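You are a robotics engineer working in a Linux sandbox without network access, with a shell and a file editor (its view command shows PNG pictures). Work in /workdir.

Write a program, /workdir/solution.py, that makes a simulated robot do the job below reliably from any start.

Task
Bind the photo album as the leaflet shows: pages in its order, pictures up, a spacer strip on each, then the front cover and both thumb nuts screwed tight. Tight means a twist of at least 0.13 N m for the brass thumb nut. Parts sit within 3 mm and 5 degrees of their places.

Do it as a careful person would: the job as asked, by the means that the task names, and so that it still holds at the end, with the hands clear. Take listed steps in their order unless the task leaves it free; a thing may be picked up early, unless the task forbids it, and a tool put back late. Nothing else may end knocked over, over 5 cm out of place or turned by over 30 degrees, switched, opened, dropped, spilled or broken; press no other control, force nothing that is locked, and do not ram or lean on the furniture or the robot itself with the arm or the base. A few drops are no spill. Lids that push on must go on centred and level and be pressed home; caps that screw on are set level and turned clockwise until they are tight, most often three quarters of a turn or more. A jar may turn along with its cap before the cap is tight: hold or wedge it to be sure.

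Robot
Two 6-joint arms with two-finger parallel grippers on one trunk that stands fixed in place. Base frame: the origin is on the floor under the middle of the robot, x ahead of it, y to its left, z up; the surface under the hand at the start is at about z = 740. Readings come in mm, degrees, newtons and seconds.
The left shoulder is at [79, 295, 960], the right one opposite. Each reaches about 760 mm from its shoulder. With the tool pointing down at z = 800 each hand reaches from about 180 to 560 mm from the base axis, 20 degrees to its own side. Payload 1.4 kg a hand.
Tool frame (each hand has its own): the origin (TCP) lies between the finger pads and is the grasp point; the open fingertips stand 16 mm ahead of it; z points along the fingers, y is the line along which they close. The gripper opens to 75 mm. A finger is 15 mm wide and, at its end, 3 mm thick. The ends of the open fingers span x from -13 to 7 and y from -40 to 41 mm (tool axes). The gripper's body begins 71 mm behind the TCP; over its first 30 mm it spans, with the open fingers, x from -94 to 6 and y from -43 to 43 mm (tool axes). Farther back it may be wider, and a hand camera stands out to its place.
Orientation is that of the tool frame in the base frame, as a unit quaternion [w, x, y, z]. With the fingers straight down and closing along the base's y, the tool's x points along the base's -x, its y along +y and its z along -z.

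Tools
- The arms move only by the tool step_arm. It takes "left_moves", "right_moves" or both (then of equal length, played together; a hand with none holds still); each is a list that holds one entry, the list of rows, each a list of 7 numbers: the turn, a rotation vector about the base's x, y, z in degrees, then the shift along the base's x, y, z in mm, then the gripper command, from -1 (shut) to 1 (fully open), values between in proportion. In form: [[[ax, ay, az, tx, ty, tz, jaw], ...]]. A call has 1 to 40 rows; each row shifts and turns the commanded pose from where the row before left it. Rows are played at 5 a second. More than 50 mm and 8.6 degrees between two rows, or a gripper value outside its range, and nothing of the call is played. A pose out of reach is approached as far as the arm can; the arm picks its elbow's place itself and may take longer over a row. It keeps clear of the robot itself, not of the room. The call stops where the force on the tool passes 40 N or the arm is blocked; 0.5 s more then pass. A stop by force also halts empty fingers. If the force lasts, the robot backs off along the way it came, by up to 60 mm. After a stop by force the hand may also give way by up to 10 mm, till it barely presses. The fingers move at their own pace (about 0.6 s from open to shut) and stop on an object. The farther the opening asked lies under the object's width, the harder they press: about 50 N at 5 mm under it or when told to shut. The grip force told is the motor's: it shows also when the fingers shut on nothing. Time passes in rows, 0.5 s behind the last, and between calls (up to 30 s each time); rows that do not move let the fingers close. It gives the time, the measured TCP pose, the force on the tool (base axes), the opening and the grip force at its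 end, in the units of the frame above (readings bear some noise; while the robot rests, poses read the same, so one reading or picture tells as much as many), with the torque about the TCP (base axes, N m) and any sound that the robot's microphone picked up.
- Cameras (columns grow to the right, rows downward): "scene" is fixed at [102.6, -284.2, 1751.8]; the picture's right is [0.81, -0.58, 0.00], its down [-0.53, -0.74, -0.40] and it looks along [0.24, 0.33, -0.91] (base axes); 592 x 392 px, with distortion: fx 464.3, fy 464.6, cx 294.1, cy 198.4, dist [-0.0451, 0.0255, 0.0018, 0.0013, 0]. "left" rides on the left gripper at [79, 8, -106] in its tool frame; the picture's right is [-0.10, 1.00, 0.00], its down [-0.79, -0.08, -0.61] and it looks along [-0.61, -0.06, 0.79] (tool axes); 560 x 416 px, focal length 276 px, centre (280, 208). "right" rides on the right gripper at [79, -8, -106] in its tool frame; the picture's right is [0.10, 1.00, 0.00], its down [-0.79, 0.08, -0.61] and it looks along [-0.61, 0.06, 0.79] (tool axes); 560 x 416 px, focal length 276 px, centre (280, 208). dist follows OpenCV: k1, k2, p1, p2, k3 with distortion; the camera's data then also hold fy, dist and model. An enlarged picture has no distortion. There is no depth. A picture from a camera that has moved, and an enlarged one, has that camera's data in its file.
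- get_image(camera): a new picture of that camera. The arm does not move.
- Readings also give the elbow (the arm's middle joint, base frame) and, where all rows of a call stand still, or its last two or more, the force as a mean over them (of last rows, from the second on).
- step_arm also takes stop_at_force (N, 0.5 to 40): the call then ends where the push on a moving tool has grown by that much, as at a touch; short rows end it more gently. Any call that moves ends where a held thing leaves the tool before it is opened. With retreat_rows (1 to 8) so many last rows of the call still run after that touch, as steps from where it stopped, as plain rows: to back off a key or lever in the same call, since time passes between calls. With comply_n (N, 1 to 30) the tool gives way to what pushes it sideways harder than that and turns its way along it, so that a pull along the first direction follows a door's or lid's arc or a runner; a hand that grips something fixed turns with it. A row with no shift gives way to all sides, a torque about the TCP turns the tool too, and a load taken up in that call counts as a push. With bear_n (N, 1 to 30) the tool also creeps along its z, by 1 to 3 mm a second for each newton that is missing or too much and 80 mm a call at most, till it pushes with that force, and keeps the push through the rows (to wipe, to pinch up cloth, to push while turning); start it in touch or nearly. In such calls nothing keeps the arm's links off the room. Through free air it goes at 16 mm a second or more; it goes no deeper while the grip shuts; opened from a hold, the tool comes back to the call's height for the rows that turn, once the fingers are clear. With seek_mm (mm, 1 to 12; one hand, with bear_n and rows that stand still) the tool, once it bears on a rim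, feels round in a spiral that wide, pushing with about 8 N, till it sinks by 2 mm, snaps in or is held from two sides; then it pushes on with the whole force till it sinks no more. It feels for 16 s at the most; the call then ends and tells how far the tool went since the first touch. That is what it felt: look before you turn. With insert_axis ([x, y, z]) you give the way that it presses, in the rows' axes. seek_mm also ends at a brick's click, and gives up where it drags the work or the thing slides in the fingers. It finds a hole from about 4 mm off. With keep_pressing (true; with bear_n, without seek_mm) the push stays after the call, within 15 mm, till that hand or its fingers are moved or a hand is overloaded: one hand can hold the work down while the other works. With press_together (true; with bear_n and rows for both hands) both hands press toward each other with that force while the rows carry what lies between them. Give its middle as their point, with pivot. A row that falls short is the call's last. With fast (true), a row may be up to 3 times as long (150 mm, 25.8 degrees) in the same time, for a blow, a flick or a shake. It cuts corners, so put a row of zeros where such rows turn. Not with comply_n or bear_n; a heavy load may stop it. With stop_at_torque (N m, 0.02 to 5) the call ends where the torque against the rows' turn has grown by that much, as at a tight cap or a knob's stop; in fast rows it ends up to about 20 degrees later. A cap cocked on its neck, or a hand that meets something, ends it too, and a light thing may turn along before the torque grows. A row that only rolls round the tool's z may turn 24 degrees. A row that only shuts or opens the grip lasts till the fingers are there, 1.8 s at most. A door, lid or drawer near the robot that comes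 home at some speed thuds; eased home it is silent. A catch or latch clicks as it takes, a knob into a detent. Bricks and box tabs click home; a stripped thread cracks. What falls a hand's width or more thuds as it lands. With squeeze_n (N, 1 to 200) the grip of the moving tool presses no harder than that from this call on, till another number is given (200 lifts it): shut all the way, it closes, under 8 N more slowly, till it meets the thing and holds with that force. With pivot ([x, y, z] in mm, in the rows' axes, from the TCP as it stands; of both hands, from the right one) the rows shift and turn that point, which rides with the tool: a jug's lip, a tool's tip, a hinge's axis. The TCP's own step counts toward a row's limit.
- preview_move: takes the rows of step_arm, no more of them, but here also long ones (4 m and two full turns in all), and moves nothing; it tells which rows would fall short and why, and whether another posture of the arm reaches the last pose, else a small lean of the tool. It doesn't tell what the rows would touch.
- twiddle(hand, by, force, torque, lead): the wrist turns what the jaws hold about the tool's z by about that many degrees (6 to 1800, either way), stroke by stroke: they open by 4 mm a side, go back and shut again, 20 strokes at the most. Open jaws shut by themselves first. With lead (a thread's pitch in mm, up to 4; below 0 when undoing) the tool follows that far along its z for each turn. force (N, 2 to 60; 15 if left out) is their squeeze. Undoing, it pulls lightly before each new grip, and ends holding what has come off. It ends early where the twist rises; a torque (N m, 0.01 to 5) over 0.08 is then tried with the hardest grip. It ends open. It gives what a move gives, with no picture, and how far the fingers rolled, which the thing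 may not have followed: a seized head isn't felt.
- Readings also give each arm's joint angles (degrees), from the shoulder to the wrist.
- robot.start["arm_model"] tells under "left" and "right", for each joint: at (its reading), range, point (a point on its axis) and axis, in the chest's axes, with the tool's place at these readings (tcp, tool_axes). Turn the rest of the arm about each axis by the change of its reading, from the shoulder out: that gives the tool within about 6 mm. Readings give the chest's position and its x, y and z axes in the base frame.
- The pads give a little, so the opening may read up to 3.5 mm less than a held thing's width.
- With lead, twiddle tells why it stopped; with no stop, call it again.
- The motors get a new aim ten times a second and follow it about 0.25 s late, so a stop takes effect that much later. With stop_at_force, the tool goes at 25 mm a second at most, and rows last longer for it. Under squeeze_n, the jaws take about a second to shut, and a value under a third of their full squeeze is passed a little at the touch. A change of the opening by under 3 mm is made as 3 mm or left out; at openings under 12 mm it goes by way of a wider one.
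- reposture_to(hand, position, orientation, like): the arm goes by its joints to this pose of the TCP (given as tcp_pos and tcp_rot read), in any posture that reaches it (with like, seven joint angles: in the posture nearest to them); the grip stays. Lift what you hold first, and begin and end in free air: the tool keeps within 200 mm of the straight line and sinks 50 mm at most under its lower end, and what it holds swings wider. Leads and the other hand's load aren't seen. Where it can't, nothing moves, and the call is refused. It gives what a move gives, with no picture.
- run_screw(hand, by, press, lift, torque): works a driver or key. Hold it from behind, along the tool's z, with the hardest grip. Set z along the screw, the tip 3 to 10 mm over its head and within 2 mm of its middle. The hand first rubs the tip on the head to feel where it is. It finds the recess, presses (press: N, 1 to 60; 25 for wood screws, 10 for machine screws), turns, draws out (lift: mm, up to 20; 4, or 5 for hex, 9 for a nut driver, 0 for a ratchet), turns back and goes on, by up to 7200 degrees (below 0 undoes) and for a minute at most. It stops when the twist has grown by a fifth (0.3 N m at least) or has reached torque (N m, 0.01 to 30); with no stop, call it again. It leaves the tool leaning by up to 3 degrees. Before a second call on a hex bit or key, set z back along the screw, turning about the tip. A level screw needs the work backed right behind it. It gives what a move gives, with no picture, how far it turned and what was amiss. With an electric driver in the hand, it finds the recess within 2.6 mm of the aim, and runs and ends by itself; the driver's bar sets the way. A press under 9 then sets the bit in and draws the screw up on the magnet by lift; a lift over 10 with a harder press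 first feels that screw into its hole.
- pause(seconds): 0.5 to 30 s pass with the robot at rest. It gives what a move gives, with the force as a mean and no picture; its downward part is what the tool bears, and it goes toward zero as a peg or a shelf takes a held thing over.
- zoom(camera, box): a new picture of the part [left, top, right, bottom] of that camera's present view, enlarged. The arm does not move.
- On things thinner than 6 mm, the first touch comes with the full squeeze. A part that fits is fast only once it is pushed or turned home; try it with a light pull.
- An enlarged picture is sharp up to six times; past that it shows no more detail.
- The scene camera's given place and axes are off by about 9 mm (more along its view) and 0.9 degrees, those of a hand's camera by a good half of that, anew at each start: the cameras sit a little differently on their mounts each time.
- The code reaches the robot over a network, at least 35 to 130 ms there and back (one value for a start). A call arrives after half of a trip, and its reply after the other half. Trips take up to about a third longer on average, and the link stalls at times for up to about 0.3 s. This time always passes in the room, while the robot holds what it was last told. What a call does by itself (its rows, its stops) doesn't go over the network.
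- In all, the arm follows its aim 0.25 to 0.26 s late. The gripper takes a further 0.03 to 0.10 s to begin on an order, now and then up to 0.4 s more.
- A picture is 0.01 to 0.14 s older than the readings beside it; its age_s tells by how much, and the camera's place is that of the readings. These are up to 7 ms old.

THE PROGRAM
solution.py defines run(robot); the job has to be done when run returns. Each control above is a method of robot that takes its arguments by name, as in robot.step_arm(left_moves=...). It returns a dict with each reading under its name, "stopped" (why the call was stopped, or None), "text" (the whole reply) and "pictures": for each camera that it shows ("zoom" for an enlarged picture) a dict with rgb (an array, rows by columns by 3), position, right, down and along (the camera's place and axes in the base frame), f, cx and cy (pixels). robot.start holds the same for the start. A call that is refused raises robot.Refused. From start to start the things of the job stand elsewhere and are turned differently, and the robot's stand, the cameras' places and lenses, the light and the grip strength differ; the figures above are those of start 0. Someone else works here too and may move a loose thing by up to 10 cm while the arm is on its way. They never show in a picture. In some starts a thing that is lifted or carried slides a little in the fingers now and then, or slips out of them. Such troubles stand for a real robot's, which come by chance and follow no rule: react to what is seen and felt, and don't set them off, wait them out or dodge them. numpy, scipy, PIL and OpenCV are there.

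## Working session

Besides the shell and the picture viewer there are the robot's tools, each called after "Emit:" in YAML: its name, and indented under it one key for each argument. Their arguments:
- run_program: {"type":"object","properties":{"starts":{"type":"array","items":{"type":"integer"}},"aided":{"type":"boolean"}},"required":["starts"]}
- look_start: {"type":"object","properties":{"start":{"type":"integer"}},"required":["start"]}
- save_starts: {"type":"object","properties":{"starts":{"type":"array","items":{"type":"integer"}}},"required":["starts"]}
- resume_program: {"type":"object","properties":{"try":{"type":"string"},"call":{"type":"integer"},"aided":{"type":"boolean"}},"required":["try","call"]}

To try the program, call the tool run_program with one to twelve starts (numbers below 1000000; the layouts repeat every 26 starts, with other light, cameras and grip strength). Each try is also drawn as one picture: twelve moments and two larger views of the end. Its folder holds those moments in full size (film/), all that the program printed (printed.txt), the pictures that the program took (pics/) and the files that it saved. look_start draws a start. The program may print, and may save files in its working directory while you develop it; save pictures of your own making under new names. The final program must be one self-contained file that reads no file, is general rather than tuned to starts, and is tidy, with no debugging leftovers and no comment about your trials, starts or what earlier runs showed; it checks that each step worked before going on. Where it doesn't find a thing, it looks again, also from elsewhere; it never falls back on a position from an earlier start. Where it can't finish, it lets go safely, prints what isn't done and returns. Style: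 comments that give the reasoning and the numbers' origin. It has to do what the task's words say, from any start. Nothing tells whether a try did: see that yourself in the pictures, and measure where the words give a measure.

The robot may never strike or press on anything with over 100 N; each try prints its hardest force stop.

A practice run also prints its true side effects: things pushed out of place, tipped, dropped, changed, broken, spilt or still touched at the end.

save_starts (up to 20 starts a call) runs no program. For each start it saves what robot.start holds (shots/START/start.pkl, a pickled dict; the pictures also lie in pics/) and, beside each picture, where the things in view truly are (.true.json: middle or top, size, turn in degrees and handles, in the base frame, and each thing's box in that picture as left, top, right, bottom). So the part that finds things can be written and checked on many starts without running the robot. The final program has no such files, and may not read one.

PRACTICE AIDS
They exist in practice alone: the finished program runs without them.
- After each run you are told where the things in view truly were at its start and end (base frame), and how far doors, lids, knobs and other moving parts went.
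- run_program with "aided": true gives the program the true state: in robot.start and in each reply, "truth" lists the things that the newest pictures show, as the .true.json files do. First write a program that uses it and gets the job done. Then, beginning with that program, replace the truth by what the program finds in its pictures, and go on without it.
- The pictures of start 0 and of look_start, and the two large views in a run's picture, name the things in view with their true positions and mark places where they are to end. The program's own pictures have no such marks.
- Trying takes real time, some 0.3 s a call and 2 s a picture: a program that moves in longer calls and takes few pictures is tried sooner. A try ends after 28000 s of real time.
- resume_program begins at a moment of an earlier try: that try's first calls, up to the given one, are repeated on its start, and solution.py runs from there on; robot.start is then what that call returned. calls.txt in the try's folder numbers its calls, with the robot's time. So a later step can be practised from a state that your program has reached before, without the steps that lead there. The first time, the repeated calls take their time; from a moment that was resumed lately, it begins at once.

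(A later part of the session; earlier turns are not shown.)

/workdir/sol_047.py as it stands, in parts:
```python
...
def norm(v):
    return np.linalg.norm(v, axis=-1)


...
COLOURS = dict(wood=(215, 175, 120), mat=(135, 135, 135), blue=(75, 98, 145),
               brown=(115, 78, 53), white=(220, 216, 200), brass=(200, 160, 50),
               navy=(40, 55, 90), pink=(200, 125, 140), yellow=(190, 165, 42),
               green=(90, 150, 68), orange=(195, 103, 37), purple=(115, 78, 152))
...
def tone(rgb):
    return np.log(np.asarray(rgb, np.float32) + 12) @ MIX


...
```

```bash
cd /workdir && cat src/i_stack.py src/k_nuts.py
```

```text
# ---------------------------------------------------------------- stacking
# The holes leave under a millimetre of play, so while one hand threads a part onto the
# posts, the other one holds its camera to them.

SPINE = np.vstack([corners((-66, 66), (30, 88), (780, 832)),        # the space round the posts
                   corners((-45, -33, 33, 45), (58, 70), [828])])
SLIDE = np.array([3, 0.7, 3, 1, 3, 1])      # how a part may shift between the pads, in tool axes
STEADY = (0.3, 0.3, 0.3, 0.05, 0.05, 0.05)  # a camera that is meant to stand still
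SHAKEN = (1, 1, 1, 0.3, 0.3, 0.3)           # and one placed by a wide picture alone
ASIDE = np.array([(0, 0, 0), (-0.4, 0, 0.3), (0.4, 0, 0.3), (0, 0, 0)])     # other sides to watch from


class Stacker(Picker):
    def __init__(self, robot):
        super().__init__(robot)
        self.stack = []

    def seat(self):
        """Where the next part belongs."""
        return self.album.T @ shift(z=sum(part.thickness for part in self.stack))

    def landmarks(self, play):
        """What a picture of the posts is fitted to, and how that may have shifted."""
        loose = [Freedom(top, (play, play, 0.2, 0.1, 0.1, play)) for top in self.stack[-1:]]
        return ([self.board, self.album] + self.stack[-1:],
                [Freedom([self.album] + self.stack, (play, play, 0, 0, 0, play / 2))] + loose)

    def watch(self, eye, direction, work=None):
        """Take a hand's camera to the posts, clear of the other arm's postures at work."""
        wide = self.look(eye, SPINE, direction, 200 if eye is self.left else 230, work)
        bodies, freedoms = self.landmarks(0.5)
        close = self.shoot(eye, wide.view, SPINE)
        fit([close, wide], bodies, freedoms + [Freedom(wide.view, SHAKEN)], self.in_view())
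        note("watch", self.album.T[:3, 3], round(heading_of(self.album.T), 2), (wide.view.T[:3, 3] - SPINE.mean(0)).round())
        return wide.view

    def see_load(self, arm, view, doubt=1.0):
        """Find the part in a hand from the watching camera; returns whether it was seen well."""
        part, eye, play = arm.load, self.other(arm), STEADY
        for doubt in (doubt, 2 * doubt + 1, 7):
            part.T = arm.tool() @ arm.load_in_hand
            own = View(part.T @ inv(arm.load_in_lens))
            holes = apply(part.T, corners((-45, 45), (-12, 12), (0, 3)))
            side = self.shoot(eye, view, around(part, 22) if part.rods else np.vstack([SPINE, holes]), own)
            bodies, freedoms = self.landmarks(0.2)
            freedoms.append(Freedom(view, play))
            if arm is self.left:
                # This hand's own camera sees its load too (the other one has a sheet edge on).
                # It tells well in which direction the part is, but poorly how far away.
                close = self.shoot(arm, own, around(part, 30 if part.rods else 15))
                held = fit([close], [part], [Freedom(part, doubt * SLIDE / 2, arm.tool())], self.in_view())[0]
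                close.ignored = [part]
                sight = pose(part.T[:3, 3], triad(unit((part.T - own.T)[:3, 3]), (0, 0, 1)))
                freedoms = [Freedom([part, own], np.sqrt(doubt) * np.array([2, 2, 2, 0.4, 0.4, 0.4])),
                            Freedom(own, (3, 0.1, 0.1, 0.3, 0.3, 0.3), sight)] + freedoms
                shares = fit([side, close], [part] + bodies, freedoms, self.in_view())
                shares[0] = min(shares[0], held)
            else:
                freedoms = [Freedom(part, doubt * SLIDE / 2 + (1, 1, 1, 0, 0, 0), arm.tool())] + freedoms
                shares = fit([side], [part] + bodies, freedoms, self.in_view())
            note("     seen", shares, doubt, end="")
            # Where neither the board nor what lies on it fits, they or the camera have shifted.
            if max(shares[1], shares[2:].min()) < 0.6:
                view.T, play = self.fix(eye).view.T, SHAKEN
            elif shares[0] > 0.55:
                arm.load_in_hand, arm.load_in_lens = inv(arm.tool()) @ part.T, inv(own.T) @ part.T
                return True
        part.T = arm.tool() @ arm.load_in_hand
        return False

    def offsets(self, part, place):
        """How far a part's holes are from a place on the album, in that place's axes."""
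        holes = np.array([[*hole, 0] for hole in part.holes] or [[0, 0, 0]])
        return apply(inv(self.album.T @ place) @ part.T, holes) - holes

    def thread(self, arm, place, direction, depth, push):
        """Get the held part onto the posts, watched from that direction or, failing that, another."""
        return self.insist(arm, [partial(self.steer, arm, place, direction + aside, depth, push) for aside in ASIDE])

    def steer(self, arm, place, direction, depth, push):
        """Steer the held part to its place on the tips of the posts, and `depth` down on them.

        It comes square to its own face, since that way the holes are widest, and is aimed
        `push` farther than it can go. Only then does a sloping part follow the posts.
        """
        part, eye = arm.load, self.other(arm)
        axes = (self.album.T @ place)[:3, :3]
        up, goal = axes[:, 2], -depth * axes[2]
        # The leaning left hand drifts outward as it sinks, so it aims a little short.
        aim = np.array([-0.35 * (arm is self.left), 0])
        offsets = partial(self.offsets, part, place)

        def above(height):
            return self.album.T @ place @ shift(*aim, height)

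        def see(doubt=1.0):
            if not self.see_load(arm, view, doubt):
                raise Trouble(f"the {part.name} is not to be seen well in the hand")

        # The watching hand has to leave room for all of the way down; strips are taken 20 mm down.
        heights = (-4, -20 * (arm is self.left), 22)
        work = [self.reach(arm, above(height) @ inv(arm.load_in_hand)) for height in heights]
        view, watching = self.watch(eye, direction, work), eye.angles
        self.travel(arm, work[-1], way=-12 * up)
        if abs(eye.angles - watching).max() > 2:        # it had to make way
            view = self.watch(eye, direction, work)
        see(2)
        note(" in hand", apply(arm.mount @ arm.load_in_lens, (0, 0, part.thickness / 2)), end="")
        held = inv(arm.tool(arm.aim)) @ part.T
        for attempt in range(16):
            self.do(Path(arm).run_up(self.reach(arm, above(5) @ inv(held), arm.aim), -12 * up))
            see()
            # Part of a small miss is chance, so only part of it is corrected.
            miss = gap(inv(above(5)) @ part.T, np.eye(4))
            held = held @ motion(miss * (1 if attempt == 0 or norm(miss[:3]) > 3 else 0.6))
            note(" miss", miss)
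            if norm(offsets()[:, :2] - aim).max() > 0.8 + 0.04 * attempt or norm(miss[3:5]) > 2:
                continue
            onto = -offsets().mean(0) * (0, 0, 1) - (0, 0, push)
            onward = goal - offsets().mean(0) * (0, 1, 0)
            self.do(Path(arm).along(axes @ onto, CREEP, arm.heading).along(axes @ onward, CREEP, arm.heading).rest(1))
            for nudge in range(4):
                see()
                upright = offsets() @ axes.T
                note(" down", upright.ravel(), offsets()[:, 1], arm.force)
                # A part that rests on a tip's chamfer gets 1 mm down at most.
                if upright[:, 2].max() < -2.3 and norm(upright[:, :2]).max() < 1.9:
                    return view
                if nudge == 3 or norm(upright[:, :2]).max() > (1.9 if part.rods else 3):
                    break
                # It rests on a tip: draw it toward the middle.
                toward = np.clip(goal - offsets().mean(0), -1, 1)
                self.do(Path(arm).along(axes @ toward, CREEP, arm.heading).rest(3))
            self.do(Path(arm).along((depth + push + 9) * up, 3))
        raise Trouble(f"the {part.name} does not go onto the posts")

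    def lay_sheet(self, sheet, slope):
        arm = self.right
        # At the end of the sheet the wrist gives 7 mm for a newton, hence the long push.
        view = self.thread(arm, on_tips(slope), (0, np.tan(np.radians(slope + 3)), 1), 5, 5)
        self.let_go(arm, self.seat())
        # The lower finger eases the free end down, then draws out from under it.
        tool, path = arm.tool(), Path(arm)
        away = apply(self.seat(), (-20, -152, 12))
        for opening in range(12, 76, 9):
            tips = apply(tool, corners([0], (-opening / 2, opening / 2), [16]))
            if opening == 12 or tips[:, 2].min() > away[2]:
                tip = tips[tips[:, 2].argmin()]
                path.grip(opening).rest(1)
        ends = np.array([pose(away - tip) @ about(tip, turn(x=-steeper)) @ tool for steeper in range(0, 41, 2)])
        q, spare = arm.solve(ends, arm.aim)
        room = np.where(spare > 0, self.room(arm, q, self.stack + [sheet, self.album, self.board], 75), -99)
        self.play(path.line(ends[np.minimum(room, 10).argmax()], 6).rest(2).along((0, -5, 35)))
        self.bed(sheet, self.left, view)

    def lay_spacer(self, spacer):
        arm, tips = self.left, on_tips(0)
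        view = self.thread(arm, tips, (0, -0.9, 1), 4, 1)
        # Off centre, the strip catches on the small step where the thread ends.
        self.do(Path(arm).along((0, 0, -THREAD - 3) - self.offsets(spacer, tips).mean(0), CREEP, arm.heading).rest(1))
        for _ in range(5):
            if not self.see_load(arm, view):
                break
            offsets = self.offsets(spacer, tips)
            # The fingertips reach under the strip and must stay off the page; its photo is 3 mm high.
            fingertips = apply(spacer.T @ inv(arm.mount @ arm.load_in_lens), corners((-6, 5), [0], [16]))
            drop = fingertips[:, 2].min() - self.seat()[2, 3] - 4.5
            note(" sink", offsets.ravel(), round(drop, 1))
            if offsets[:, 2].max() < -THREAD - 1 or drop < -3.5:
                self.do(Path(arm).along((0, 0, -max(drop, 0)), 3, arm.heading))
                break
            self.do(Path(arm).along((*-2.5 * unit(offsets.mean(0)[:2]), -0.7), CREEP).rest(2))
        self.let_go(arm, self.seat())
        self.play(Path(arm).grip(29).rest(2).along((0, 0, 45)).grip(75))
        self.bed(spacer, self.right, view)

    def height_over_seat(self, part, eye, view):
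        """How far the higher hole of a part on the posts is above its place; None if not on them."""
        picture, seat = self.shoot(eye, view, SPINE), self.seat()
        on_step = POST_HEIGHT - THREAD - (seat - self.album.T)[2, 3]
        best = 0.5, None
        for hang, loose in ((0, False), (on_step, False), (6, True), (15, True), (28, True)):
            if loose and best[0] > 0.75:
                break
            part.T = seat @ shift(z=hang) @ turn(x=0.4 * hang * (part.colour != "brown"))
            spread = (0.6, 0.6, 4, 2, 3, 0.6) if loose else (0.6, 0.6, 0.7, 0.4, 0.4, 0.6)
            share = fit([picture], [part], [Freedom(part, spread)], self.in_view())[0]
            note(part.name, "seated", round(hang), gap(part.T, seat), round(share, 2))
            if share > best[0] + 0.05 * loose and part.T[2, 3] > seat[2, 3] - 3:    # else it is the last of its kind
                best = share, part.T
        part.T = seat if best[1] is None else best[1]
        return None if best[1] is None else self.offsets(part, inv(self.album.T) @ seat)[:, 2].max()

    def bed(self, part, eye, view):
        """See that a part has slid down the posts, and push it home where it hangs on them."""
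        for aside in (*ASIDE, *ASIDE):
            height = self.height_over_seat(part, eye, view)
            if height is not None and height < 2.3:
                self.stack.append(part)
                return
            note("! hangs", height)
            if height is not None:
                self.insist(self.left, [partial(self.press_home, part)] * 2)
            eye = self.left
            view = self.watch(eye, (0, 0.9, 1) + aside)
        raise Trouble(f"the {part.name} does not lie in its place on the posts")

    def press_home(self, part):
        """Push a part down the posts with the shut fingers: aimed 3 mm too deep, they press by 2 N.

        In case it rests on the thread's step, they first draw it toward the middle, then every way.
        """
        arm, seat = self.left, self.seat() @ shift(x=-6, z=part.thickness - 4.5)
        top = shift(z=part.T[2, 3] - self.seat()[2, 3]) @ seat
        places = [seat, shift(z=50) @ seat]
        grip = strip_grip(self.choose(arm, {lean: places @ strip_grip(lean, 17) for lean in LEANS}, self.scene), 17)
        over = self.album.T @ shift(x=-6, z=POST_HEIGHT + 12) @ grip
        _, error = self.hover(arm, over)
        path = Path(arm).grip(0).rest(4).line(error @ top @ grip, 3)
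        x, y = -unit(self.offsets(part, np.eye(4)).mean(0)[:2])
        for dx, dy in ((x, y), (0, 0), (-y, x), (y, -x), (0, 0), (-x, -y), (0, 0)):
            path.line(error @ top @ shift(9 * dx, 5 * dy) @ grip, 2)      # the soft wrist takes up most of it
        self.do(path.line(error @ seat @ grip, 3).rest(2).line(error @ over).grip(75))


# ---------------------------------------------------------------- the thumb nuts
# The hand cannot stand upright over the farther post, so it swings round a nut on a cone,
# stroke by stroke.

PITCH = 1.0         # mm a turn: the posts are M6
LEAD_IN = 4.4       # mm that a nut drops over its post before the thread takes it
TWIST = 0.2         # N m to be felt: the 0.13 asked for and a margin for the readings' error


class Screwing:
    """The left hand's strokes round one post."""

    def __init__(self, rig, x):
        self.rig, self.arm = rig, rig.left
        self.tip = rig.album.T @ shift(x, 0, POST_HEIGHT)
        self.home = (inv(self.tip) @ rig.seat())[2, 3]      # the nut's height when it is down
        self.height = -LEAD_IN
        self.free = []          # twists read while the nut ran free: the joints' friction feigns them
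        # Weigh long strokes against a small lean. Clockwise, the heading falls.
        headings, spans = np.arange(80, -141, -5), {}
        for lean in LEANS:
            q, spare = self.arm.solve(np.array([self.tip @ shift(z=z) @ nut_grip(lean, heading)
                                                for z in (self.home, 8) for heading in headings]))
            roomy = rig.room(self.arm, q, [*rig.stack, *rig.nuts_on.values(), rig.album], 40, []) > 10
            for run in blobs(((spare > 4) & roomy).reshape(2, -1).all(0)[None], 8)[:1]:
                spans[lean] = headings[run[:, 0]]
        if not spans:
            raise Trouble("there is no room to turn a thumb nut")
        self.lean = max(spans, key=lambda lean: min(np.ptp(spans[lean]), 150) - 2.2 * lean)
        span = spans[self.lean]
        extra = max(0, len(span) - 37) // 2         # half a turn is enough
        self.first, self.last = span[extra], span[-1 - extra]
        self.middle = (self.first + self.last) / 2

    @property
    def heading(self):
        return heading_of(inv(self.tip) @ self.arm.tool(self.arm.aim) @ inv(nut_grip(self.lean)))

    def tool(self, heading, above=0.0):
        return self.tip @ shift(z=self.height + above) @ nut_grip(self.lean, heading)

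    def swing(self, path, heading, above):
        for between in np.linspace(self.heading, heading, int(abs(heading - self.heading) / 7) + 2)[1:]:
            path.to(self.arm.solve(self.tool(between, above), path.aim)[0], 50)
        return path

    def regrip(self, squeeze):
        path = self.swing(Path(self.arm).grip(34).rest(2), self.first, 1.5)
        self.rig.do(path.along((0, 0, -1)).rest(1).grip(0).rest(4), squeeze_n=squeeze)
        if abs(self.arm.opening - 2 * NUT_RADIUS) > 4:
            raise Trouble("the fingers have missed the thumb nut")

    def twist(self, heading):
        """Turn the nut on to this heading, bearing down a little, and return the twist felt.

        None if the move was cut short, as it is when the pads slip far round a nut that stands.
        """
        self.height = max(self.home, self.height - PITCH * (self.heading - heading) / 360)
        if self.rig.play(self.swing(Path(self.arm), heading, -1.5)):
            return None
        lever = (self.arm.tool()[:3, 3] - self.tip[:3, 3]) / 1000
        return (self.arm.torque + np.cross(lever, self.arm.force))[2]

    def stroke(self, squeeze, headings):
        """Take a new hold and turn through the headings, yielding the twist at each."""
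        self.regrip(squeeze)
        return itertools.takewhile(lambda felt: felt is not None, map(self.twist, headings))

    def run_down(self):
        """Turn till the nut meets the cover."""
        stops = np.linspace(self.first, self.last, 4)[1:]
        turns = (self.height - self.home) / PITCH + 1
        for _ in range(int(turns * 360 / (self.first - self.last)) + 1):
            felt = np.array(list(self.stroke(28, stops)))       # so the pads slip at about 0.19 N m
            note("stroke", round(self.height, 1), felt, self.arm.force, self.arm.opening)
            if len(felt) < len(stops):
                return
            if self.height > self.home + 1 or not self.free:
                self.free.append(felt)
            if len(self.free) > 3 and (felt - np.median(self.free, 0))[1:].mean() > 0.09:
                return

    def tighten(self):
        """Go on in small steps with the full squeeze; returns the twist that it ends with."""
        felt, friction = [0, 0, 0], max(0, np.median(self.free or 0.07))
        for _ in range(3):
            for twist in self.stroke(200, np.arange(self.first - 6, self.last, -6)):
                felt.append(twist - friction)
                if min(felt[-3:]) > TWIST:
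                    note("tight", np.array(felt[3:]), round(friction, 2))
                    return np.median(felt[-3:])
        note("not tight", np.array(felt[3:]), round(friction, 2))
        return np.median(felt[-10:])

    def arrive(self):
        self.rig.park(self.rig.right)
        self.rig.hover(self.arm, self.tool(self.middle, 30))
        self.rig.do(Path(self.arm).grip(40).line(self.tool(self.middle, 2), 6))

    def leave(self):
        path = self.swing(Path(self.arm).grip(36).rest(2), self.middle, 3)
        self.rig.play(path.along((0, 0, 35)).grip(75))

    def work(self):
        """Come to the nut, turn it down and tight, and leave. Returns the last twist."""
        self.arrive()
        try:
            if self.height > self.home + 1:
                self.run_down()
            return self.tighten()
        finally:
            self.leave()


class Binder(Rescuer):
    def __init__(self, robot):
        super().__init__(robot)
        self.nuts_on, self.screwings = {}, {}       # by the x of their posts
        self.to_do = ["finding the parts and reading the leaflet", "all of the binding"]

    def set_nut(self, nut, x):
        arm = self.left
        self.thread(arm, nut_on_tip(x), (0.3, -1, 0.7), LEAD_IN, 1)
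        self.let_go(arm, self.album.T @ shift(x, 0, POST_HEIGHT - LEAD_IN))
        self.nuts_on[x] = nut
        self.play(Path(arm).grip(36).rest(2).along((0, 0, 30)))
        self.screwings[x] = Screwing(self, x)
        self.screw_tight(x)

    def gap_under(self, nut, x):
        """How far a nut on its post is above the cover, seen from the side."""
        for aside in ASIDE[:3]:
            view = self.watch(self.left, (0, 1, 0.7) + aside)
            nut.T = self.seat() @ shift(x, 0, 2)
            close = self.shoot(self.left, view, around(nut, 15))
            share = fit([close], [nut], [Freedom(nut, (0.4, 0.4, 4, 0.5, 0.5, 0))], self.in_view())[0]
            note("nut gap", (inv(self.seat()) @ nut.T)[:3, 3], share)
            if share > 0.5:
                return (inv(self.seat()) @ nut.T)[2, 3]
        raise Lost("the thumb nut is not on its post")

    def screw_tight(self, x):
        hand = self.screwings[x]
        for _ in range(8):
            hand.tip = self.album.T @ shift(x, 0, POST_HEIGHT)
            twist = self.insist(self.left, [hand.work, lambda: 0])      # none counts after a mishap
            space = self.gap_under(self.nuts_on[x], x)
            hand.height = hand.home + max(space, 0)
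            if space < 1.5 and twist > 0.15:
                print(f"A thumb nut is down on the cover and takes a twist of {twist:.2f} N m.")
                return
        raise Trouble("a thumb nut does not come tight")

    def fit_loose(self, stock, make, take, put):
        """Take a strip or nut and put it on; one that has been moved or has slipped is found anew."""
        levels = [RAIL_Z, MAT_Z, self.seat()[2, 3] + 2]
        part = stock.pop(0) if stock else self.search_for(make, TRAY.mean(0), levels)
        for _ in range(6):
            try:
                self.insist(self.left, [partial(take, part)] * 3)
                return put(part)
            except Lost as why:
                print(f"Looking again, as {why}.")
                self.left.load = None
                self.scene = [body for body in self.scene if body is not part]
                part = self.search_for(make, part.T[:3, 3], levels)
        raise Trouble(f"the {part.name} gets lost again and again")

    def fit_sheet(self, sheet):
        """Take a sheet and put it on; one that has been moved or has slipped is found anew."""
        (grip, slope), in_rack, shunned = self.plan_sheet(sheet), sheet.T, []
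        note("slope", slope)
        for _ in range(8):
            try:
                if norm(self.offsets(sheet, np.eye(4))[:, :2]).max() < 3 and sheet.T[2, 2] > 0.9:
                    return self.bed(sheet, self.left, self.watch(self.left, (0, 0.9, 1)))   # it fell onto the posts
                if norm(gap(sheet.T, in_rack) * (0.3, 1, 1, 0.3, 1, 1)) < 6:
                    self.insist(self.right, [partial(self.take_sheet, sheet, grip)] * 3)
                else:
                    self.rescue(sheet, grip, shunned)
                return self.lay_sheet(sheet, slope)
            except Lost as why:
                print(f"Looking again, as {why}.")
                self.left.load = self.right.load = None
                self.locate(sheet)
        raise Trouble(f"the {sheet.name} gets lost again and again")

    def fit_spacer(self):
        self.fit_loose(self.spacers, make_spacer, self.take_spacer, self.lay_spacer)

    def fit_nut(self, x):
        self.fit_loose(self.nuts, make_nut, partial(self.take_nut, x=x), partial(self.set_nut, x=x))

    def plan(self):
        """The steps of the leaflet, as pairs of a name and a deed."""
        self.take_stock()
        steps = []
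        for colour in self.read_leaflet():
            steps += [(f"the {colour} page", partial(self.fit_sheet, self.sheets[colour])),
                      ("its spacer strip", self.fit_spacer)]
        return steps + [("the front cover", partial(self.fit_sheet, self.sheets["navy"])),
                        ("the farther thumb nut", partial(self.fit_nut, POST_X)),
                        ("the nearer thumb nut", partial(self.fit_nut, -POST_X)),
                        ("trying the first nut again", partial(self.screw_tight, POST_X))]

    def bind(self):
        self.to_do, deeds = map(list, zip(*self.plan()))
        for deed in deeds:
            deed()
            self.to_do.pop(0)

    def stand_clear(self, arm):
        """Put back what a hand still holds, and take it out of the way."""
        if arm.load is not None and arm.opening > 0.4 * arm.load.width:
            self.travel(arm, self.reach(arm, shift(z=45) @ arm.taken_at), way=DESCENT)
            self.play(Path(arm).line(arm.taken_at, 4), stop_at_force=10)
            self.let_go(arm, arm.load.T)
            self.do(Path(arm).grip(min(75, arm.opening + 25)).rest(2).along((0, 0, 50)))
        arm.load = None
        self.park(arm)


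def run(robot):
    binder = Binder(robot)
    try:
        binder.bind()
        print("The album is bound.")
    except (Trouble, robot.Refused) as why:
        print(f"Stopped, as {why}. Not done: {', '.join(binder.to_do)}.")
    for arm in binder.arms:
        try:
            binder.stand_clear(arm)
        except (Trouble, robot.Refused) as why:
            print(f"The {arm.side} hand is not clear, as {why}.")
```

```bash
cd /workdir && cat dev/harness.py dev/drop.py dev/drops_run.py dev/lib.py dev/ed.py dev/build.py; cat dev/D; cat dev/fd.py; cat dev/dry2.py
```

```text
import lib,os
from lib import *
class Count:
    def __init__(s,r,n=0):s.r=r;s.n=n;s.start=r.start;s.Refused=r.Refused;s.last=None
    def __getattr__(s,k):
        f=getattr(s.r,k)
        def g(**kw):
            s.n+=1;s.last=f(**kw)
            for l in s.last['text'].splitlines():
                if 'sound' in l or 'heard' in l:print('! call',s.n,l[:120])
            return s.last
        return g
S=dict(job=None,quiet=False,k=0)
_fit=lib.fit
def fit(pictures,bodies,freedoms,scene,*a,**kw):
    T0=[f.things[0].T for f in freedoms];r=_fit(pictures,bodies,freedoms,scene,*a,**kw);n=S['job'].robot.n;S['k']+=1
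    os.makedirs('o',exist_ok=True)
    for i,p in enumerate(pictures[:2]):cv2.imwrite(f'o/{n:04d}_{S["k"]}{"ab"[i]}.jpg',overlay(p,bodies,scene)[...,::-1])
    if S.get('keep'):S['rec'].append(pickle.loads(pickle.dumps((n,[(cv2.imencode('.png',p.rgb)[1],p.f,p.centre,p.view.T,cv2.imencode('.png',p.hidden)[1]) for p in pictures],bodies,scene))))
    with open('fits.txt','a') as o:print(n,S['k'],[b.name for b in bodies],r,*[gap(f.things[0].T,t) for f,t in zip(freedoms,T0)],file=o)
    return r
lib.fit=fit
def begin(robot,cls):
    S['job']=j=cls(Count(robot));return j
def snap(j,name,**extra):
    r=j.robot;j.robot=None;pickle.dump((j.__dict__,r.start,r.n,extra),open(f'{name}.pkl','wb'));j.robot=r;print('SNAP',name,r.n)
def load(robot,cls,path):
    d,st,n,extra=pickle.load(open('/workdir/runs/'+path+'.pkl','rb'));c=Count(robot,n);c.start=st;j=cls(c);j.__dict__.update(d);j.robot=c;S['job']=j;return j,extra
def truth(j,word):
    return [(t['name'][:6],t.get('centre'),t.get('yaw'),t.get('tilt'),t.get('foot_top_z')) for t in j.robot.get_image(camera='scene')['truth'] if word in t['name']]
def keep(p,name):cv2.imwrite(f'{name}.png',p.rgb[...,::-1])

def unrec(path):
    out=[]
    for n,ps,bodies,scene in pickle.load(open('/workdir/runs/'+path+'/rec.pkl','rb')):
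        P=[]
        for im,f,c,T,h in ps:
            p=Picture(dict(rgb=cv2.imdecode(im,1),f=f,cx=c[0]+.5,cy=c[1]+.5),View(T));p.hidden=cv2.imdecode(h,0);P.append(p)
        out.append((n,P,bodies,scene))
    return out
def guarded(f):
    def run(robot):
        S['rec']=[]
        import contextlib,traceback
        with open('log.txt','w') as o:
            try:
                with contextlib.redirect_stdout(o):f(robot)
            except Exception as e:traceback.print_exc(file=o);print('FAILED',repr(e))
        pickle.dump(S['rec'],open('rec.pkl','wb'))
    return run

def tstate(j):
    A=None;out=[]
    T=j.robot.get_image(camera='scene').get('truth',[])
    return ' '.join(f"{t['name'].replace('album ','')[:6]}{[int(c) for c in t['centre']]}/{t['tilt']}" for t in T if any(w in t['name'] for w in('page','spacer','cover','nut')))
def full(robot,frm=None,upto=99):
    """whole job with snapshots after each step; frm='RUN/k' resumes"""
    if frm:
        j,x=load(robot,Binder,frm);k0=x['k'];order=x['order']
        j.take_stock=lambda:None;j.read_leaflet=lambda:order
        steps=j.plan();del j.take_stock,j.read_leaflet
    else:
        j=begin(robot,Binder);steps=j.plan();k0=0;order=[n.split()[1] for n,_ in steps[:10:2]];print(order);snap(j,'0',k=0,order=order)
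    for k in range(k0,min(upto,len(steps))):
        print('==',k,steps[k][0],j.robot.n);steps[k][1]();snap(j,str(k+1),k=k+1,order=order)
    if upto>14:
        for a in j.arms:j.stand_clear(a)
        print('DONE')
    return j
import sys; sys.path.insert(0,'/workdir/dev')
from harness import *
import traceback
ORDER=('pink','yellow','green','orange','purple','navy')
def drop(j,sheet,slope,rng):
    """practice only: open the fingers somewhere on the way"""
    arm=j.right;j.park(j.left)
    goal=j.reach(arm,j.album.T@on_tips(slope)@shift(z=34)@inv(arm.load_in_hand))
    path=Path(arm);Q=[arm.aim]
    for q in j.with_room(arm,lambda:j.route(arm,goal,15)):Q+=list(np.linspace(Q[-1],q,int(norm((q-Q[-1])*LEVERS)/12)+2)[1:])
    frac=rng.uniform(0,1)**2.5*0.9+0.02
    n=max(1,int(frac*len(Q)))
    for q in Q[n%3 or 3:n+1:3]:path.to(q,45)
    path.jaw=14.;path.to(Q[min(n+1,len(Q)-1)],45).rest(4)
    arm.load=None;j.play(path);print('DROP',sheet.name,round(frac,2),arm.tool()[:3,3])
def tr(j,sheet):
    T=[t for t in j.robot.get_image(camera='scene').get('truth',[]) if (sheet.colour+' album' if sheet.colour!='navy' else 'front cover') in t['name']]
    return [T[0].get(k) for k in('centre','yaw','tilt')] if T else None
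def drops(j,colours,seed,dropped=False):
    rng=np.random.default_rng(seed);todo=set(colours[dropped:])
    def lay(s,sheet,slope):
        if sheet.colour in todo:
            todo.remove(sheet.colour);drop(j,sheet,slope,rng);print('truth',tr(j,sheet));snap(j,'d'+sheet.colour,rack=S['rack']);raise Lost('dropped')
        return Stacker.lay_sheet(s,sheet,slope)
    def take(s,sheet,grip):
        if S.pop('dropped',0):raise Lost('dropped')
        return Picker.take_sheet(s,sheet,grip)
    def pass_on(s,*a):
        j.robot.get_image(camera='scene');snap(j,f'p{j.robot.n}');return Rescuer.pass_on(s,*a)
    Binder.lay_sheet=lay;Binder.take_sheet=take;Binder.pass_on=pass_on;S['dropped']=dropped
    for c in colours:
        s=j.sheets[c];S['rack']=s.T;print('==',c,j.robot.n)
        try:
            j.fit_sheet(s);j.stack.append(make_spacer(j.seat()));print('RESULT ok',c,tr(j,s))
        except Trouble as e:
            print('RESULT FAIL',c,e,[f.name for f in traceback.extract_tb(e.__traceback__)][2:],tr(j,s))
            for a in j.arms:j.stand_clear(a)
def again(robot,run,c,more=False):
    j,x=load(robot,Binder,f'{run}/d{c}');j.sheets[c].T=x['rack'];k=ORDER.index(c)
    drops(j,ORDER[k:None if more else k+1],k,True)
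import sys; sys.path.insert(0,'/workdir/dev')
from drop import *
@guarded
def run(robot):
    j=begin(robot,Binder);j.plan();drops(j,ORDER,int(abs(robot.start['right_tcp_pos'][0])*10))
# development view of the program: all parts in one namespace
import glob as _g,sys as _s
for _f in sorted(_g.glob(getattr(_s,'SRC','/workdir/src')+'/[a-z]_*.py')): exec(compile(open(_f).read(),_f,'exec'))
import pickle,time
note=print
np.set_printoptions(precision=2,suppress=True,linewidth=170)
def overlay(pic,bodies,scene,S=1.5,mask=True):
    im=pic.rgb.copy()
    im=cv2.resize(im,None,fx=S,fy=S,interpolation=cv2.INTER_CUBIC)
    if mask:
        cs,_=cv2.findContours(cv2.resize(pic.hidden,im.shape[1::-1]),cv2.RETR_LIST,cv2.CHAIN_APPROX_NONE);cv2.drawContours(im,cs,-1,(0,200,255),1)
    if bodies:
        e=Edges(pic,bodies,scene)
        if len(e.u):
            o,w=e.candidates(3);ok=((abs(o)<1.3)&(w>0)).any(1)
            for u,k,t in zip(e.u,ok,e.telling):cv2.circle(im,tuple(np.round(((u+.5)*S-.5)*8).astype(int)),7,(0,255,0) if k else(255,0,0) if t else (255,160,160),-1,cv2.LINE_AA,3)
    return im
def sheet(ims,cols,f='/workdir/v/a.png',size=None):
    if size:ims=[cv2.resize(i,size,interpolation=cv2.INTER_AREA) for i in ims]
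    h=max(i.shape[0] for i in ims);w=max(i.shape[1] for i in ims);M=np.zeros((h*-(-len(ims)//cols),w*cols,3),np.uint8)
    for k,i in enumerate(ims):M[k//cols*h:k//cols*h+i.shape[0],k%cols*w:k%cols*w+i.shape[1]]=i
    cv2.imwrite(f,M[...,::-1])
def sub(f,a,b):
    import glob
    f=glob.glob(f'/workdir/src/{f}_*.py')[0] if len(f)==1 else f
    s=open(f).read();assert s.count(a)==1,(f,s.count(a),a);open(f,'w').write(s.replace(a,b))
def cut(f,a,b,new):
    """replace from a up to (not including) b; b None = end"""
    import glob
    f=glob.glob(f'/workdir/src/{f}_*.py')[0]
    s=open(f).read();i=s.index(a);j=len(s) if b is None else s.index(b,i+1);open(f,'w').write(s[:i]+new+s[j:])
import glob,re
doc=open('/workdir/src/doc.txt').read()
out=doc+''.join(open(f).read() for f in sorted(glob.glob('/workdir/src/[a-z]_*.py')))
out=''.join(l for l in out.splitlines(True) if not l.strip().startswith('note('))
assert 'note(' not in out
compile(out,'s','exec')
open('/workdir/solution.py','w').write(out);print(len(out.splitlines()),'lines')
#!/bin/bash
# compact log of rescue runs
for r in "$@"; do echo "## $r"; /workdir/dev/L $r | grep -v -e '^watch' -e 'seen \[' -e seated -e '^in rack' -e '^opening' -e '^slope' -e '^holds' -e 'as dropped' -e '^leaflet' | sed -E 's/([0-9])\.[0-9]+/\1/g; s/([0-9])\. /\1 /g'; done
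from lib import *
import lib
CASES=[(s,c) for s in (0,2,4,15) for c in ('pink','yellow','green','orange','purple','navy') if s!=4 or c in('pink','yellow','green')]
def case(s,c):
    P,scene,sh,t=pickle.load(open(f'/workdir/runs/049_start{s}/p{c}.pkl','rb'))
    j=Binder.__new__(Binder);j.__dict__.update(pickle.load(open(f'/workdir/runs/049_start{s}/d{c}.pkl','rb'))[0])
    return j,P,j.sheets[c],t
def light(j,p):
    mat=j.tone_at([p], corners(range(-175, 120, 12), range(-370, 285, 12), [MAT_Z]));return mat-tone(COLOURS['mat'])
"""dry run of the rescue from the poses found in the drop pictures"""
import os
from dry import *
import fd
if not os.path.exists('/workdir/dev/poses.pkl'):
    out={}
    for s,c in fd.CASES:
        j,P,sh,t=fd.case(s,c);T,sup=guess_sheet([Sighting(p,c,j.scene,fd.light(j,p)) for p in P])
        if norm(T[:3,3]+({0:(435,45),2:(535,45),4:(485,45),15:(485,95)}[s]+(0,))-t['centre'])<15:
            T[:3,3]=np.array(t['centre'])-({0:(435,45),2:(535,45),4:(485,45),15:(485,95)}[s]+(0,))
            if (T[2,2]>0)!=(t['tilt']<90):T=T@turn(y=180)
            out[s,c]=T
    pickle.dump(out,open('/workdir/dev/poses.pkl','wb'))
P=pickle.load(open('/workdir/dev/poses.pkl','rb'))
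lib.note=lambda *a,**k:print('   ',*a) if a[0] in('pinch','meeting','holds') else None
import traceback
ORDER=['pink','yellow','green','orange','purple','navy']
for n,((s,c),T) in enumerate(P.items()):
    if sys.argv[1:] and str(n) not in sys.argv[1:]:continue
    j=make(s,Binder);j.plan();sh=j.sheets[c];t=time.time()
    for o in ORDER[:ORDER.index(c)]:j.scene.remove(j.sheets[o])
    grip,slope=j.plan_sheet(sh);sh.T=T@inv(MIDDLE);j.orient=lambda *a:True;print(n,s,c,T[:3,3],T[:3,2])
    try:j.rescue(sh,grip,[]);j.lay_sheet(sh,slope)
    except Trouble as e:print('  FAIL',e,[f.name for f in traceback.extract_tb(e.__traceback__)][1:])
    print('    t',round(time.time()-t),flush=True)
```

```bash
cd /workdir && dev/D runs/050_start4 2>/dev/null | cut -c1-170 | head -90; ls runs/050_start4 | head -20; ls runs/050_start4/pics | wc -l; nproc; free -g
```

```text
## runs/050_start4
calls.txt
dgreen.pkl
dnavy.pkl
dorange.pkl
dpink.pkl
dpurple.pkl
dyellow.pkl
film
film.png
fits.txt
log.txt
o
p281.pkl
p291.pkl
p425.pkl
pics
printed.txt
rec.pkl
solution.py
320
2
               total        used        free      shared  buff/cache   available
Mem:               3           0           3           0           0           3
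Swap:              0           0           0
```

```bash
cd /workdir && cat dev/L; dev/D 050_start4 050_start2 2>/dev/null | cut -c1-170 | head -150
```

```text
#!/bin/bash
# compact log view
grep -v -e SNAP -e '^spot' /workdir/runs/$1/log.txt | sed -E 's/ +/ /g; s/\[ /[/g; s/ \]/]/g; s/([^0-9])0\./\1./g' | cut -c1-170
## 050_start4
== pink 52
DROP pink page .03 [8 -261 947]
truth [[519, -216, 826], 90, 93]
search right [. -64 1.] [. . 1.] 0
search right [-19 -259 824] [.04 1 -.06] .07
search left [33 -264 844] [.15 .99 -.] .05
search left [-22 -465 892] [.64 .77 -.] .08
search right [34 -258 829] [.01 -1 .08] .28
search right [49 -220 803] [.34 -.75 .57] .61
 orient [.795, .245, .994, .391, .996, .412, .826, .275]
search right [34 -260 825] [-. -1 .04] .65
search right [51 -225 801] [-.03 -.69 .72] 1
 orient [.851, .317, .929, .134, .98, .393, .802, .129]
search left [50 -220 802] [.31 -.82 .48] 1
search right [53 -226 796] [-.04 -.67 .74] 1
 orient [.751, .134, .868, .186, .841, .213, .707, .115]
search right [31 -217 817] [.01 -.78 .63] 1
search right [52 -226 799] [-.02 -.68 .74] 1
 orient [.705, .168, .809, .251, .833, .282, .727, .146]
RESULT FAIL pink the pink page is not to be found ['locate'] [[519, -216, 826], 90, 93]
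== yellow 103
DROP yellow page .15 [-102 -121 942]
truth [[392, -121, 767], -98, 13]
search right [. -64 1.] [. . 1.] 0
search right [187 -469 895] [-.91 .39 .12] .4
search right [155 -469 888] [-.77 .28 .57] .38
 orient [.845, .089, .612, .156, .61, .098, .852, .148]
search left [179 -469 890] [-.96 .29 -.01] .65
search right [172 -469 902] [.96 -.22 .16] .58
 orient [.732, .183, .866, .15, .867, .151, .724, .191]
search left [211 -469 900] [.32 -.91 .28] .61
search right [209 -469 896] [.68 -.69 .24] .6
 orient [.992, .101, .961, .15, 1, .111, .991, .132]
search right [203 -470 895] [.71 -.67 .21] .6
Trying again, as no place for the right camera to look from.
Trying again, as no place for the right camera to look from.
RESULT FAIL yellow no place for the right camera to look from ['locate', 'search', 'look', 'insist', 'go', 'with_room', '<lambda>', 'viewpoint'] [[392, -121, 767], 
== green 146
DROP green page .07 [10 -312 976]
truth [[530, -240, 818], 90, 109]
search right [. -64 1.] [. . 1.] 0
search right [53 -280 811] [-.01 -.92 .39] .33
search right [48 -246 792] [-.02 -.55 .83] 1
 orient [.741, .214, .985, .381, .988, .448, .763, .243]
search left [47 -245 792] [-.04 -.55 .84] 1
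search right [49 -247 786] [.01 -.56 .83] 1
 orient [.766, .202, .913, .37, .923, .285, .831, .23]
search left [50 -246 784] [.02 -.55 .83] 1
search right [49 -247 786] [.02 -.56 .83] 2
 orient [.827, .157, .883, .145, .875, .165, .855, .147]
search right [50 -247 785] [-.01 -.56 .83] 2
search right [55 -247 785] [.03 -.56 .83] 3
 orient [.78, .117, .961, .223, .901, .128, .821, .199]
search right [55 -247 784] [-.01 -.55 .83] 3
search right [51 -245 783] [-.01 -.53 .85] 4
 orient [.786, .137, .904, .212, .908, .173, .825, .161]
search left [49 -246 783] [-.02 -.54 .84] 4
search right [50 -246 783] [-.02 -.52 .85] 4
 orient [.748, .098, .874, .207, .877, .166, .83, .16]
search right [49 -246 783] [-.01 -.54 .84] 4
search right [49 -247 784] [.01 -.56 .83] 5
 orient [.768, .088, .883, .265, .879, .135, .831, .165]
RESULT FAIL green the green page is not to be found ['locate'] [[530, -240, 818], 90, 109]
== orange 211
DROP orange page .15 [8 -141 945]
truth [[525, -19, 787], 88, 180]
search right [. -64 1.] [. . 1.] 0
search right [225 -42 825] [-.11 .49 .87] .0
search left [-35 .67 803] [-.07 -.96 .27] .04
search left [-228 65 845] [-.96 .22 .19] .0
search right [-221 191 833] [-.86 -.25 .45] .0
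search right [-212 -53 881] [.31 .92 .24] .0
search left [-212 -61 879] [.2 .88 .43] .0
search right [20 -62 804] [.85 -.18 .5] .21
search left [14 -65 782] [-.03 .01 1.] .64
 orient [.746, .143, .835, .244, .834, .222, .775, .129]
RESULT FAIL orange the orange page is not to be found ['locate'] [[525, -19, 787], 88, 180]
== purple 251
DROP purple page .71 [-6 -41 942]
truth [[498, -7, 792], -86, 0]
search right [. -64 1.] [. . 1.] 0
search right [-45 -67 879] [-.71 .64 .28] .0
search left [14 -49 787] [-.06 .04 1.] .39
search left [12 -49 788] [-.06 .05 1.] .8
 orient [1, .88, .88, .589, .928, .982, .962, .493]
pinch 1 [42 164] 14 ((-49, -75, -60, 0), 20, 30)
pinched 4 [1 -1 -.76 -.12 .22 -.1]
raised 2
meeting right [18 26 71 41 57 74] [9 13 62 75 50 -81] [-30 7 1.] 1
 orient [1, .945, .924, .946, .925, .941, .984, .738]
 in hand [7 6 1 -2 -2 .29]
 taken 2
meeting left [3 19 129 -51 20 -88] [19 19 64 57 64 71] [-20 -122 2.] 0
 orient [1, .881, .966, .83, .981, .971, 1, .713]
 in hand [-1 -.17 -.45 -.26 -2 -.31]
 taken 8
! hangs 5
! hangs 5
! hangs 4
! hangs 3
! hangs 4
! hangs 4
! hangs 3
! hangs 4
RESULT FAIL purple the purple page does not lie in its place on the posts ['lay', 'lay_sheet', 'bed'] [[486, 47, 807], -90, 15]
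== navy 400
DROP front cover .07 [-97 -306 947]
truth [[408, -331, 762], -99, 15]
search right [. -64 1.] [. . 1.] 0
search right [-77 -375 759] [-.03 -.25 .97] 1
search right [-77 -375 760] [-.03 -.26 .96] 1
 orient [1, .991, 1, .854, 1, .989, 1, .714]
pinch 1 [32 105] 16 ((35, 75, 220, 180), 20, 15)
pinched 2 [1 -1 -1 -.06 -.25 -.13]
raised 2
RESULT FAIL navy the hands cannot pass the front cover on ['rescue', 'pass_on', 'pass_on'] [[389, -296, 839], -102, 29]
## 050_start2
== pink 51
DROP pink page .24 [-1 -260 1012]
truth [[581, -226, 791], -90, 34]
search right [. -64 1.] [. . 1.] 0
search right [45 -275 788] [-.11 .53 .84] .68
search right [46 -275 787] [-.11 .52 .85] 1
 orient [1, .928, .908, .84, .921, .985, 1, .795]
pinch 0 [0 0] -inf ((-49, 75, 180, 0), 20, 0)
RESULT FAIL pink neither hand can get hold of the pink page where it lies ['rescue', 'pinch', 'plan_pinch'] [[581, -226, 791], -90, 34]
== yellow 72
DROP yellow page .16 [-84 -128 950]
truth [[462, -130, 768], -98, 13]
search right [. -64 1.] [. . 1.] 0
search right [-71 -172 756] [.25 -. .97] .21
search right [-71 -173 753] [.08 -.07 .99] .39
 orient [1, .95, .766, .548, .813, .988, .918, .591]
pinch 0 [151 82] 16 ((-53, 55, -130, 0), 20, 15)
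pinched 4 [-1 -.99 .44 -.03 .03 -.13]
raised 4
RESULT FAIL yellow the hands cannot pass the yellow page on ['rescue', 'pass_on', 'pass_on'] [[429, -100, 824], -104, 30]
Traceback (most recent call last):
 File "/workdir/dev/drop.py", line 34, in drops
 j.fit_sheet(s);j.stack.append(make_spacer(j.seat()));print('RESULT ok',c,tr(j,s))
 ~~~~~~~~~~~^^^
 File "/workdir/src/k_nuts.py", line 182, in fit_sheet
 self.rescue(sheet, grip, shunned)
 ~~~~~~~~~~~^^^^^^^^^^^^^^^^^^^^^^
 File "/workdir/src/j_fall.py", line 265, in rescue
 if self.pass_on(self.left if self.left.load else self.right, places, holds):
 ~~~~~~~~~~~~^^^^^^^^^^^^^^^^^^^^^^^^^^^^^^^^^^^^^^^^^^^^^^^^^^^^^^^^^^^^
 File "/workdir/dev/drop.py", line 29, in pass_on
 j.robot.get_image(camera='scene');snap(j,f'p{j.robot.n}');return Rescuer.pass_on(s,*a)
```

```bash
cd /workdir && cat mont.py; ls runs/050_start4/o | sed -n '75,140p' | tr '\n' ' '; sed -n '56,104p' runs/050_start4/calls.txt | cut -c1-100; ls runs/050_start4/pics | sed -n '40,100p' | tr '\n' ' '
```

```text
import sys
from PIL import Image, ImageDraw
# usage: mont.py out cols scale files...
out,cols,sc=sys.argv[1],int(sys.argv[2]),float(sys.argv[3])
ims=[Image.open(f).convert('RGB') for f in sys.argv[4:]]
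ims=[i.resize((int(i.width*sc),int(i.height*sc)),Image.LANCZOS) for i in ims]
w=max(i.width for i in ims);h=max(i.height for i in ims)
rows=(len(ims)+cols-1)//cols
M=Image.new('RGB',(w*cols,h*rows))
for k,(i,f) in enumerate(zip(ims,sys.argv[4:])):
    ImageDraw.Draw(i).text((2,2),f.split('/')[-1],fill=(0,255,0))
    M.paste(i,(k%cols*w,k//cols*h))
M.save(out)
0072_69a.jpg 0075_70a.jpg 0075_71a.jpg 0075_72a.jpg 0075_73a.jpg 0075_74a.jpg 0075_75a.jpg 0078_76a.jpg 0079_77a.jpg 0079_77b.jpg 0079_78a.jpg 0079_78b.jpg 0079_79a.jpg 0079_79b.jpg 0079_80a.jpg 0079_80b.jpg 0082_81a.jpg 0085_82a.jpg 0086_83a.jpg 0086_83b.jpg 0086_84a.jpg 0086_84b.jpg 0086_85a.jpg 0086_85b.jpg 0086_86a.jpg 0086_86b.jpg 0089_87a.jpg 0092_88a.jpg 0092_89a.jpg 0092_90a.jpg 0092_91a.jpg 0093_92a.jpg 0093_92b.jpg 0093_93a.jpg 0093_93b.jpg 0093_94a.jpg 0093_94b.jpg 0093_95a.jpg 0093_95b.jpg 0096_96a.jpg 0099_97a.jpg 0100_100a.jpg 0100_100b.jpg 0100_101a.jpg 0100_101b.jpg 0100_98a.jpg 0100_98b.jpg 0100_99a.jpg 0100_99b.jpg 0105_102a.jpg 0105_103a.jpg 0114_104a.jpg 0117_105a.jpg 0117_106a.jpg 0117_107a.jpg 0117_108a.jpg 0120_109a.jpg 0120_110a.jpg 0121_111a.jpg 0121_111b.jpg 0121_112a.jpg 0121_112b.jpg 0121_113a.jpg 0121_113b.jpg 0121_114a.jpg 0121_114b.jpg 56 103.7 s step_arm
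57 106.4 s step_arm
58 110.0 s step_arm
59 114.4 s step_arm
60 114.5 s get_image
61 119.2 s step_arm
62 121.0 s step_arm
63 121.2 s get_image
64 126.0 s step_arm
65 127.4 s step_arm
66 127.5 s get_image
67 134.7 s step_arm
68 136.1 s step_arm
69 136.2 s get_image
70 146.3 s step_arm
71 147.7 s step_arm
72 147.8 s get_image
73 158.0 s step_arm
74 159.5 s step_arm
75 159.6 s get_image
76 168.8 s step_arm
77 170.3 s step_arm
78 170.4 s get_image
79 175.7 s zoom
80 182.5 s step_arm
81 183.9 s step_arm
82 184.0 s get_image
83 194.4 s step_arm
84 195.8 s step_arm
85 195.9 s get_image
86 201.9 s zoom
87 207.7 s step_arm
88 209.2 s step_arm
89 209.3 s get_image
90 218.7 s step_arm
91 220.1 s step_arm
92 220.2 s get_image
93 227.5 s zoom
94 237.4 s step_arm
95 238.8 s step_arm
96 238.9 s get_image
97 249.1 s step_arm
98 250.5 s step_arm
99 250.7 s get_image
100 257.4 s zoom
101 260.7 s get_image
102 264.7 s step_arm
103 269.1 s step_arm
104 275.2 s step_arm
040_right.png 044_right.json 044_right.png 048_right.json 048_right.png 052_right.json 052_right.png 056_right.json 056_right.png 060_right.json 060_right.png 064_left.json 064_left.png 065_zoom.json 065_zoom.png 068_right.json 068_right.png 076_scene.json 076_scene.png 080_right.json 080_right.png 083_right.json 083_right.png 088_left.json 088_left.png 092_left.json 092_left.png 096_right.json 096_right.png 100_right.json 100_right.png 101_zoom.json 101_zoom.png 105_right.json 105_right.png 109_right.json 109_right.png 110_zoom.json 110_zoom.png 114_left.json 114_left.png 118_right.json 118_right.png 119_zoom.json 119_zoom.png 123_right.json 123_right.png 127_right.json 127_right.png 128_zoom.json 128_zoom.png 129_scene.json 129_scene.png 134_right.json 134_right.png 141_scene.json 141_scene.png 144_right.json 144_right.png 147_right.json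 147_right.png 
```

```bash
cd /workdir/runs/050_start4 && python ../../mont.py /workdir/v/a.png 3 0.85 pics/080_right.png pics/083_right.png pics/096_right.png pics/100_right.png pics/101_zoom.png pics/105_right.png
```

```text
(no output)
```

View /workdir/v/a.png

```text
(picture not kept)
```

```bash
cd /workdir && grep -n "def fit_sheet" -A32 sol_047.py; cat runs/050_start4/pics/100_right.json | head -40; python - <<'E'
import sys;sys.path.insert(0,'/workdir/dev')
from lib import *
im=cv2.imread('/workdir/runs/050_start4/pics/101_zoom.png')[...,::-1]
mat=np.median(tone(im[150:200,440:480]).reshape(-1,3),0)
for n,(r,c) in dict(pink=(250,250),orange=(400,220),green=(80,200),yellow=(300,500),purple=(150,552)).items():
    h=(np.median(tone(im[r-5:r+5,c-5:c+5]).reshape(-1,3),0)-mat)
    print(n,h,np.degrees(np.arctan2(h[2],h[1])),norm(h[1:]), tone(COLOURS[n]))
E
```

```text
1802:    def fit_sheet(self, sheet):
1803-        """Take a sheet and put it on; one that slips as it is lifted falls back into its rack."""
1804-        (grip, slope), in_rack = self.plan_sheet(sheet), sheet.T
1805-        for _ in range(3):
1806-            try:
1807-                self.insist(self.right, [partial(self.take_sheet, sheet, grip)] * 3)
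1808-                return self.lay_sheet(sheet, slope)
1809-            except Lost as why:
1810-                print(f"Looking again, as {why}.")
1811-                if self.right.load is not None:
1812-                    self.let_go(self.right, in_rack)
1813-        raise Trouble(f"the {sheet.name} gets lost again and again")
1814-
1815-    def fit_spacer(self):
1816-        self.fit_loose(self.spacers, make_spacer, self.take_spacer, self.lay_spacer)
1817-
1818-    def fit_nut(self, x):
1819-        self.fit_loose(self.nuts, make_nut, partial(self.take_nut, x=x), partial(self.set_nut, x=x))
1820-
1821-    def plan(self):
1822-        """The steps of the leaflet, as pairs of a name and a deed."""
1823-        self.take_stock()
1824-        steps = []
1825-        for colour in self.read_leaflet():
1826-            steps += [(f"the {colour} page", partial(self.fit_sheet, self.sheets[colour])),
1827-                      ("its spacer strip", self.fit_spacer)]
1828-        return steps + [("the front cover", partial(self.fit_sheet, self.sheets["navy"])),
1829-                        ("the farther thumb nut", partial(self.fit_nut, POST_X)),
1830-                        ("the nearer thumb nut", partial(self.fit_nut, -POST_X)),
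1831-                        ("trying the first nut again", partial(self.screw_tight, POST_X))]
1832-
1833-    def bind(self):
1834-        self.to_do, deeds = map(list, zip(*self.plan()))
{"position": [482.5, -404.8, 1055.5], "right": [-0.9918, 0.0216, -0.1255], "down": [-0.106, 0.4068, 0.9073], "along": [0.0706, 0.9133, -0.4012], "f": 276.3, "cx": 280.0, "cy": 208.0, "age_s": 0.083}pink [-0.59  0.79  0.51] 32.933533 0.9415289 [5.07 0.87 0.23]
orange [-0.58  1.06  1.77] 59.146736 2.0578637 [4.75 1.18 2.29]
green [-0.78 -0.29  1.06] 105.193665 1.1029408 [ 4.81 -0.93  0.95]
yellow [-0.45  0.36  1.79] 78.53103 1.8245595 [4.98 0.26 2.51]
purple [-0.81  0.44 -0.39] -41.47608 0.5877739 [ 4.72  0.69 -0.86]
```

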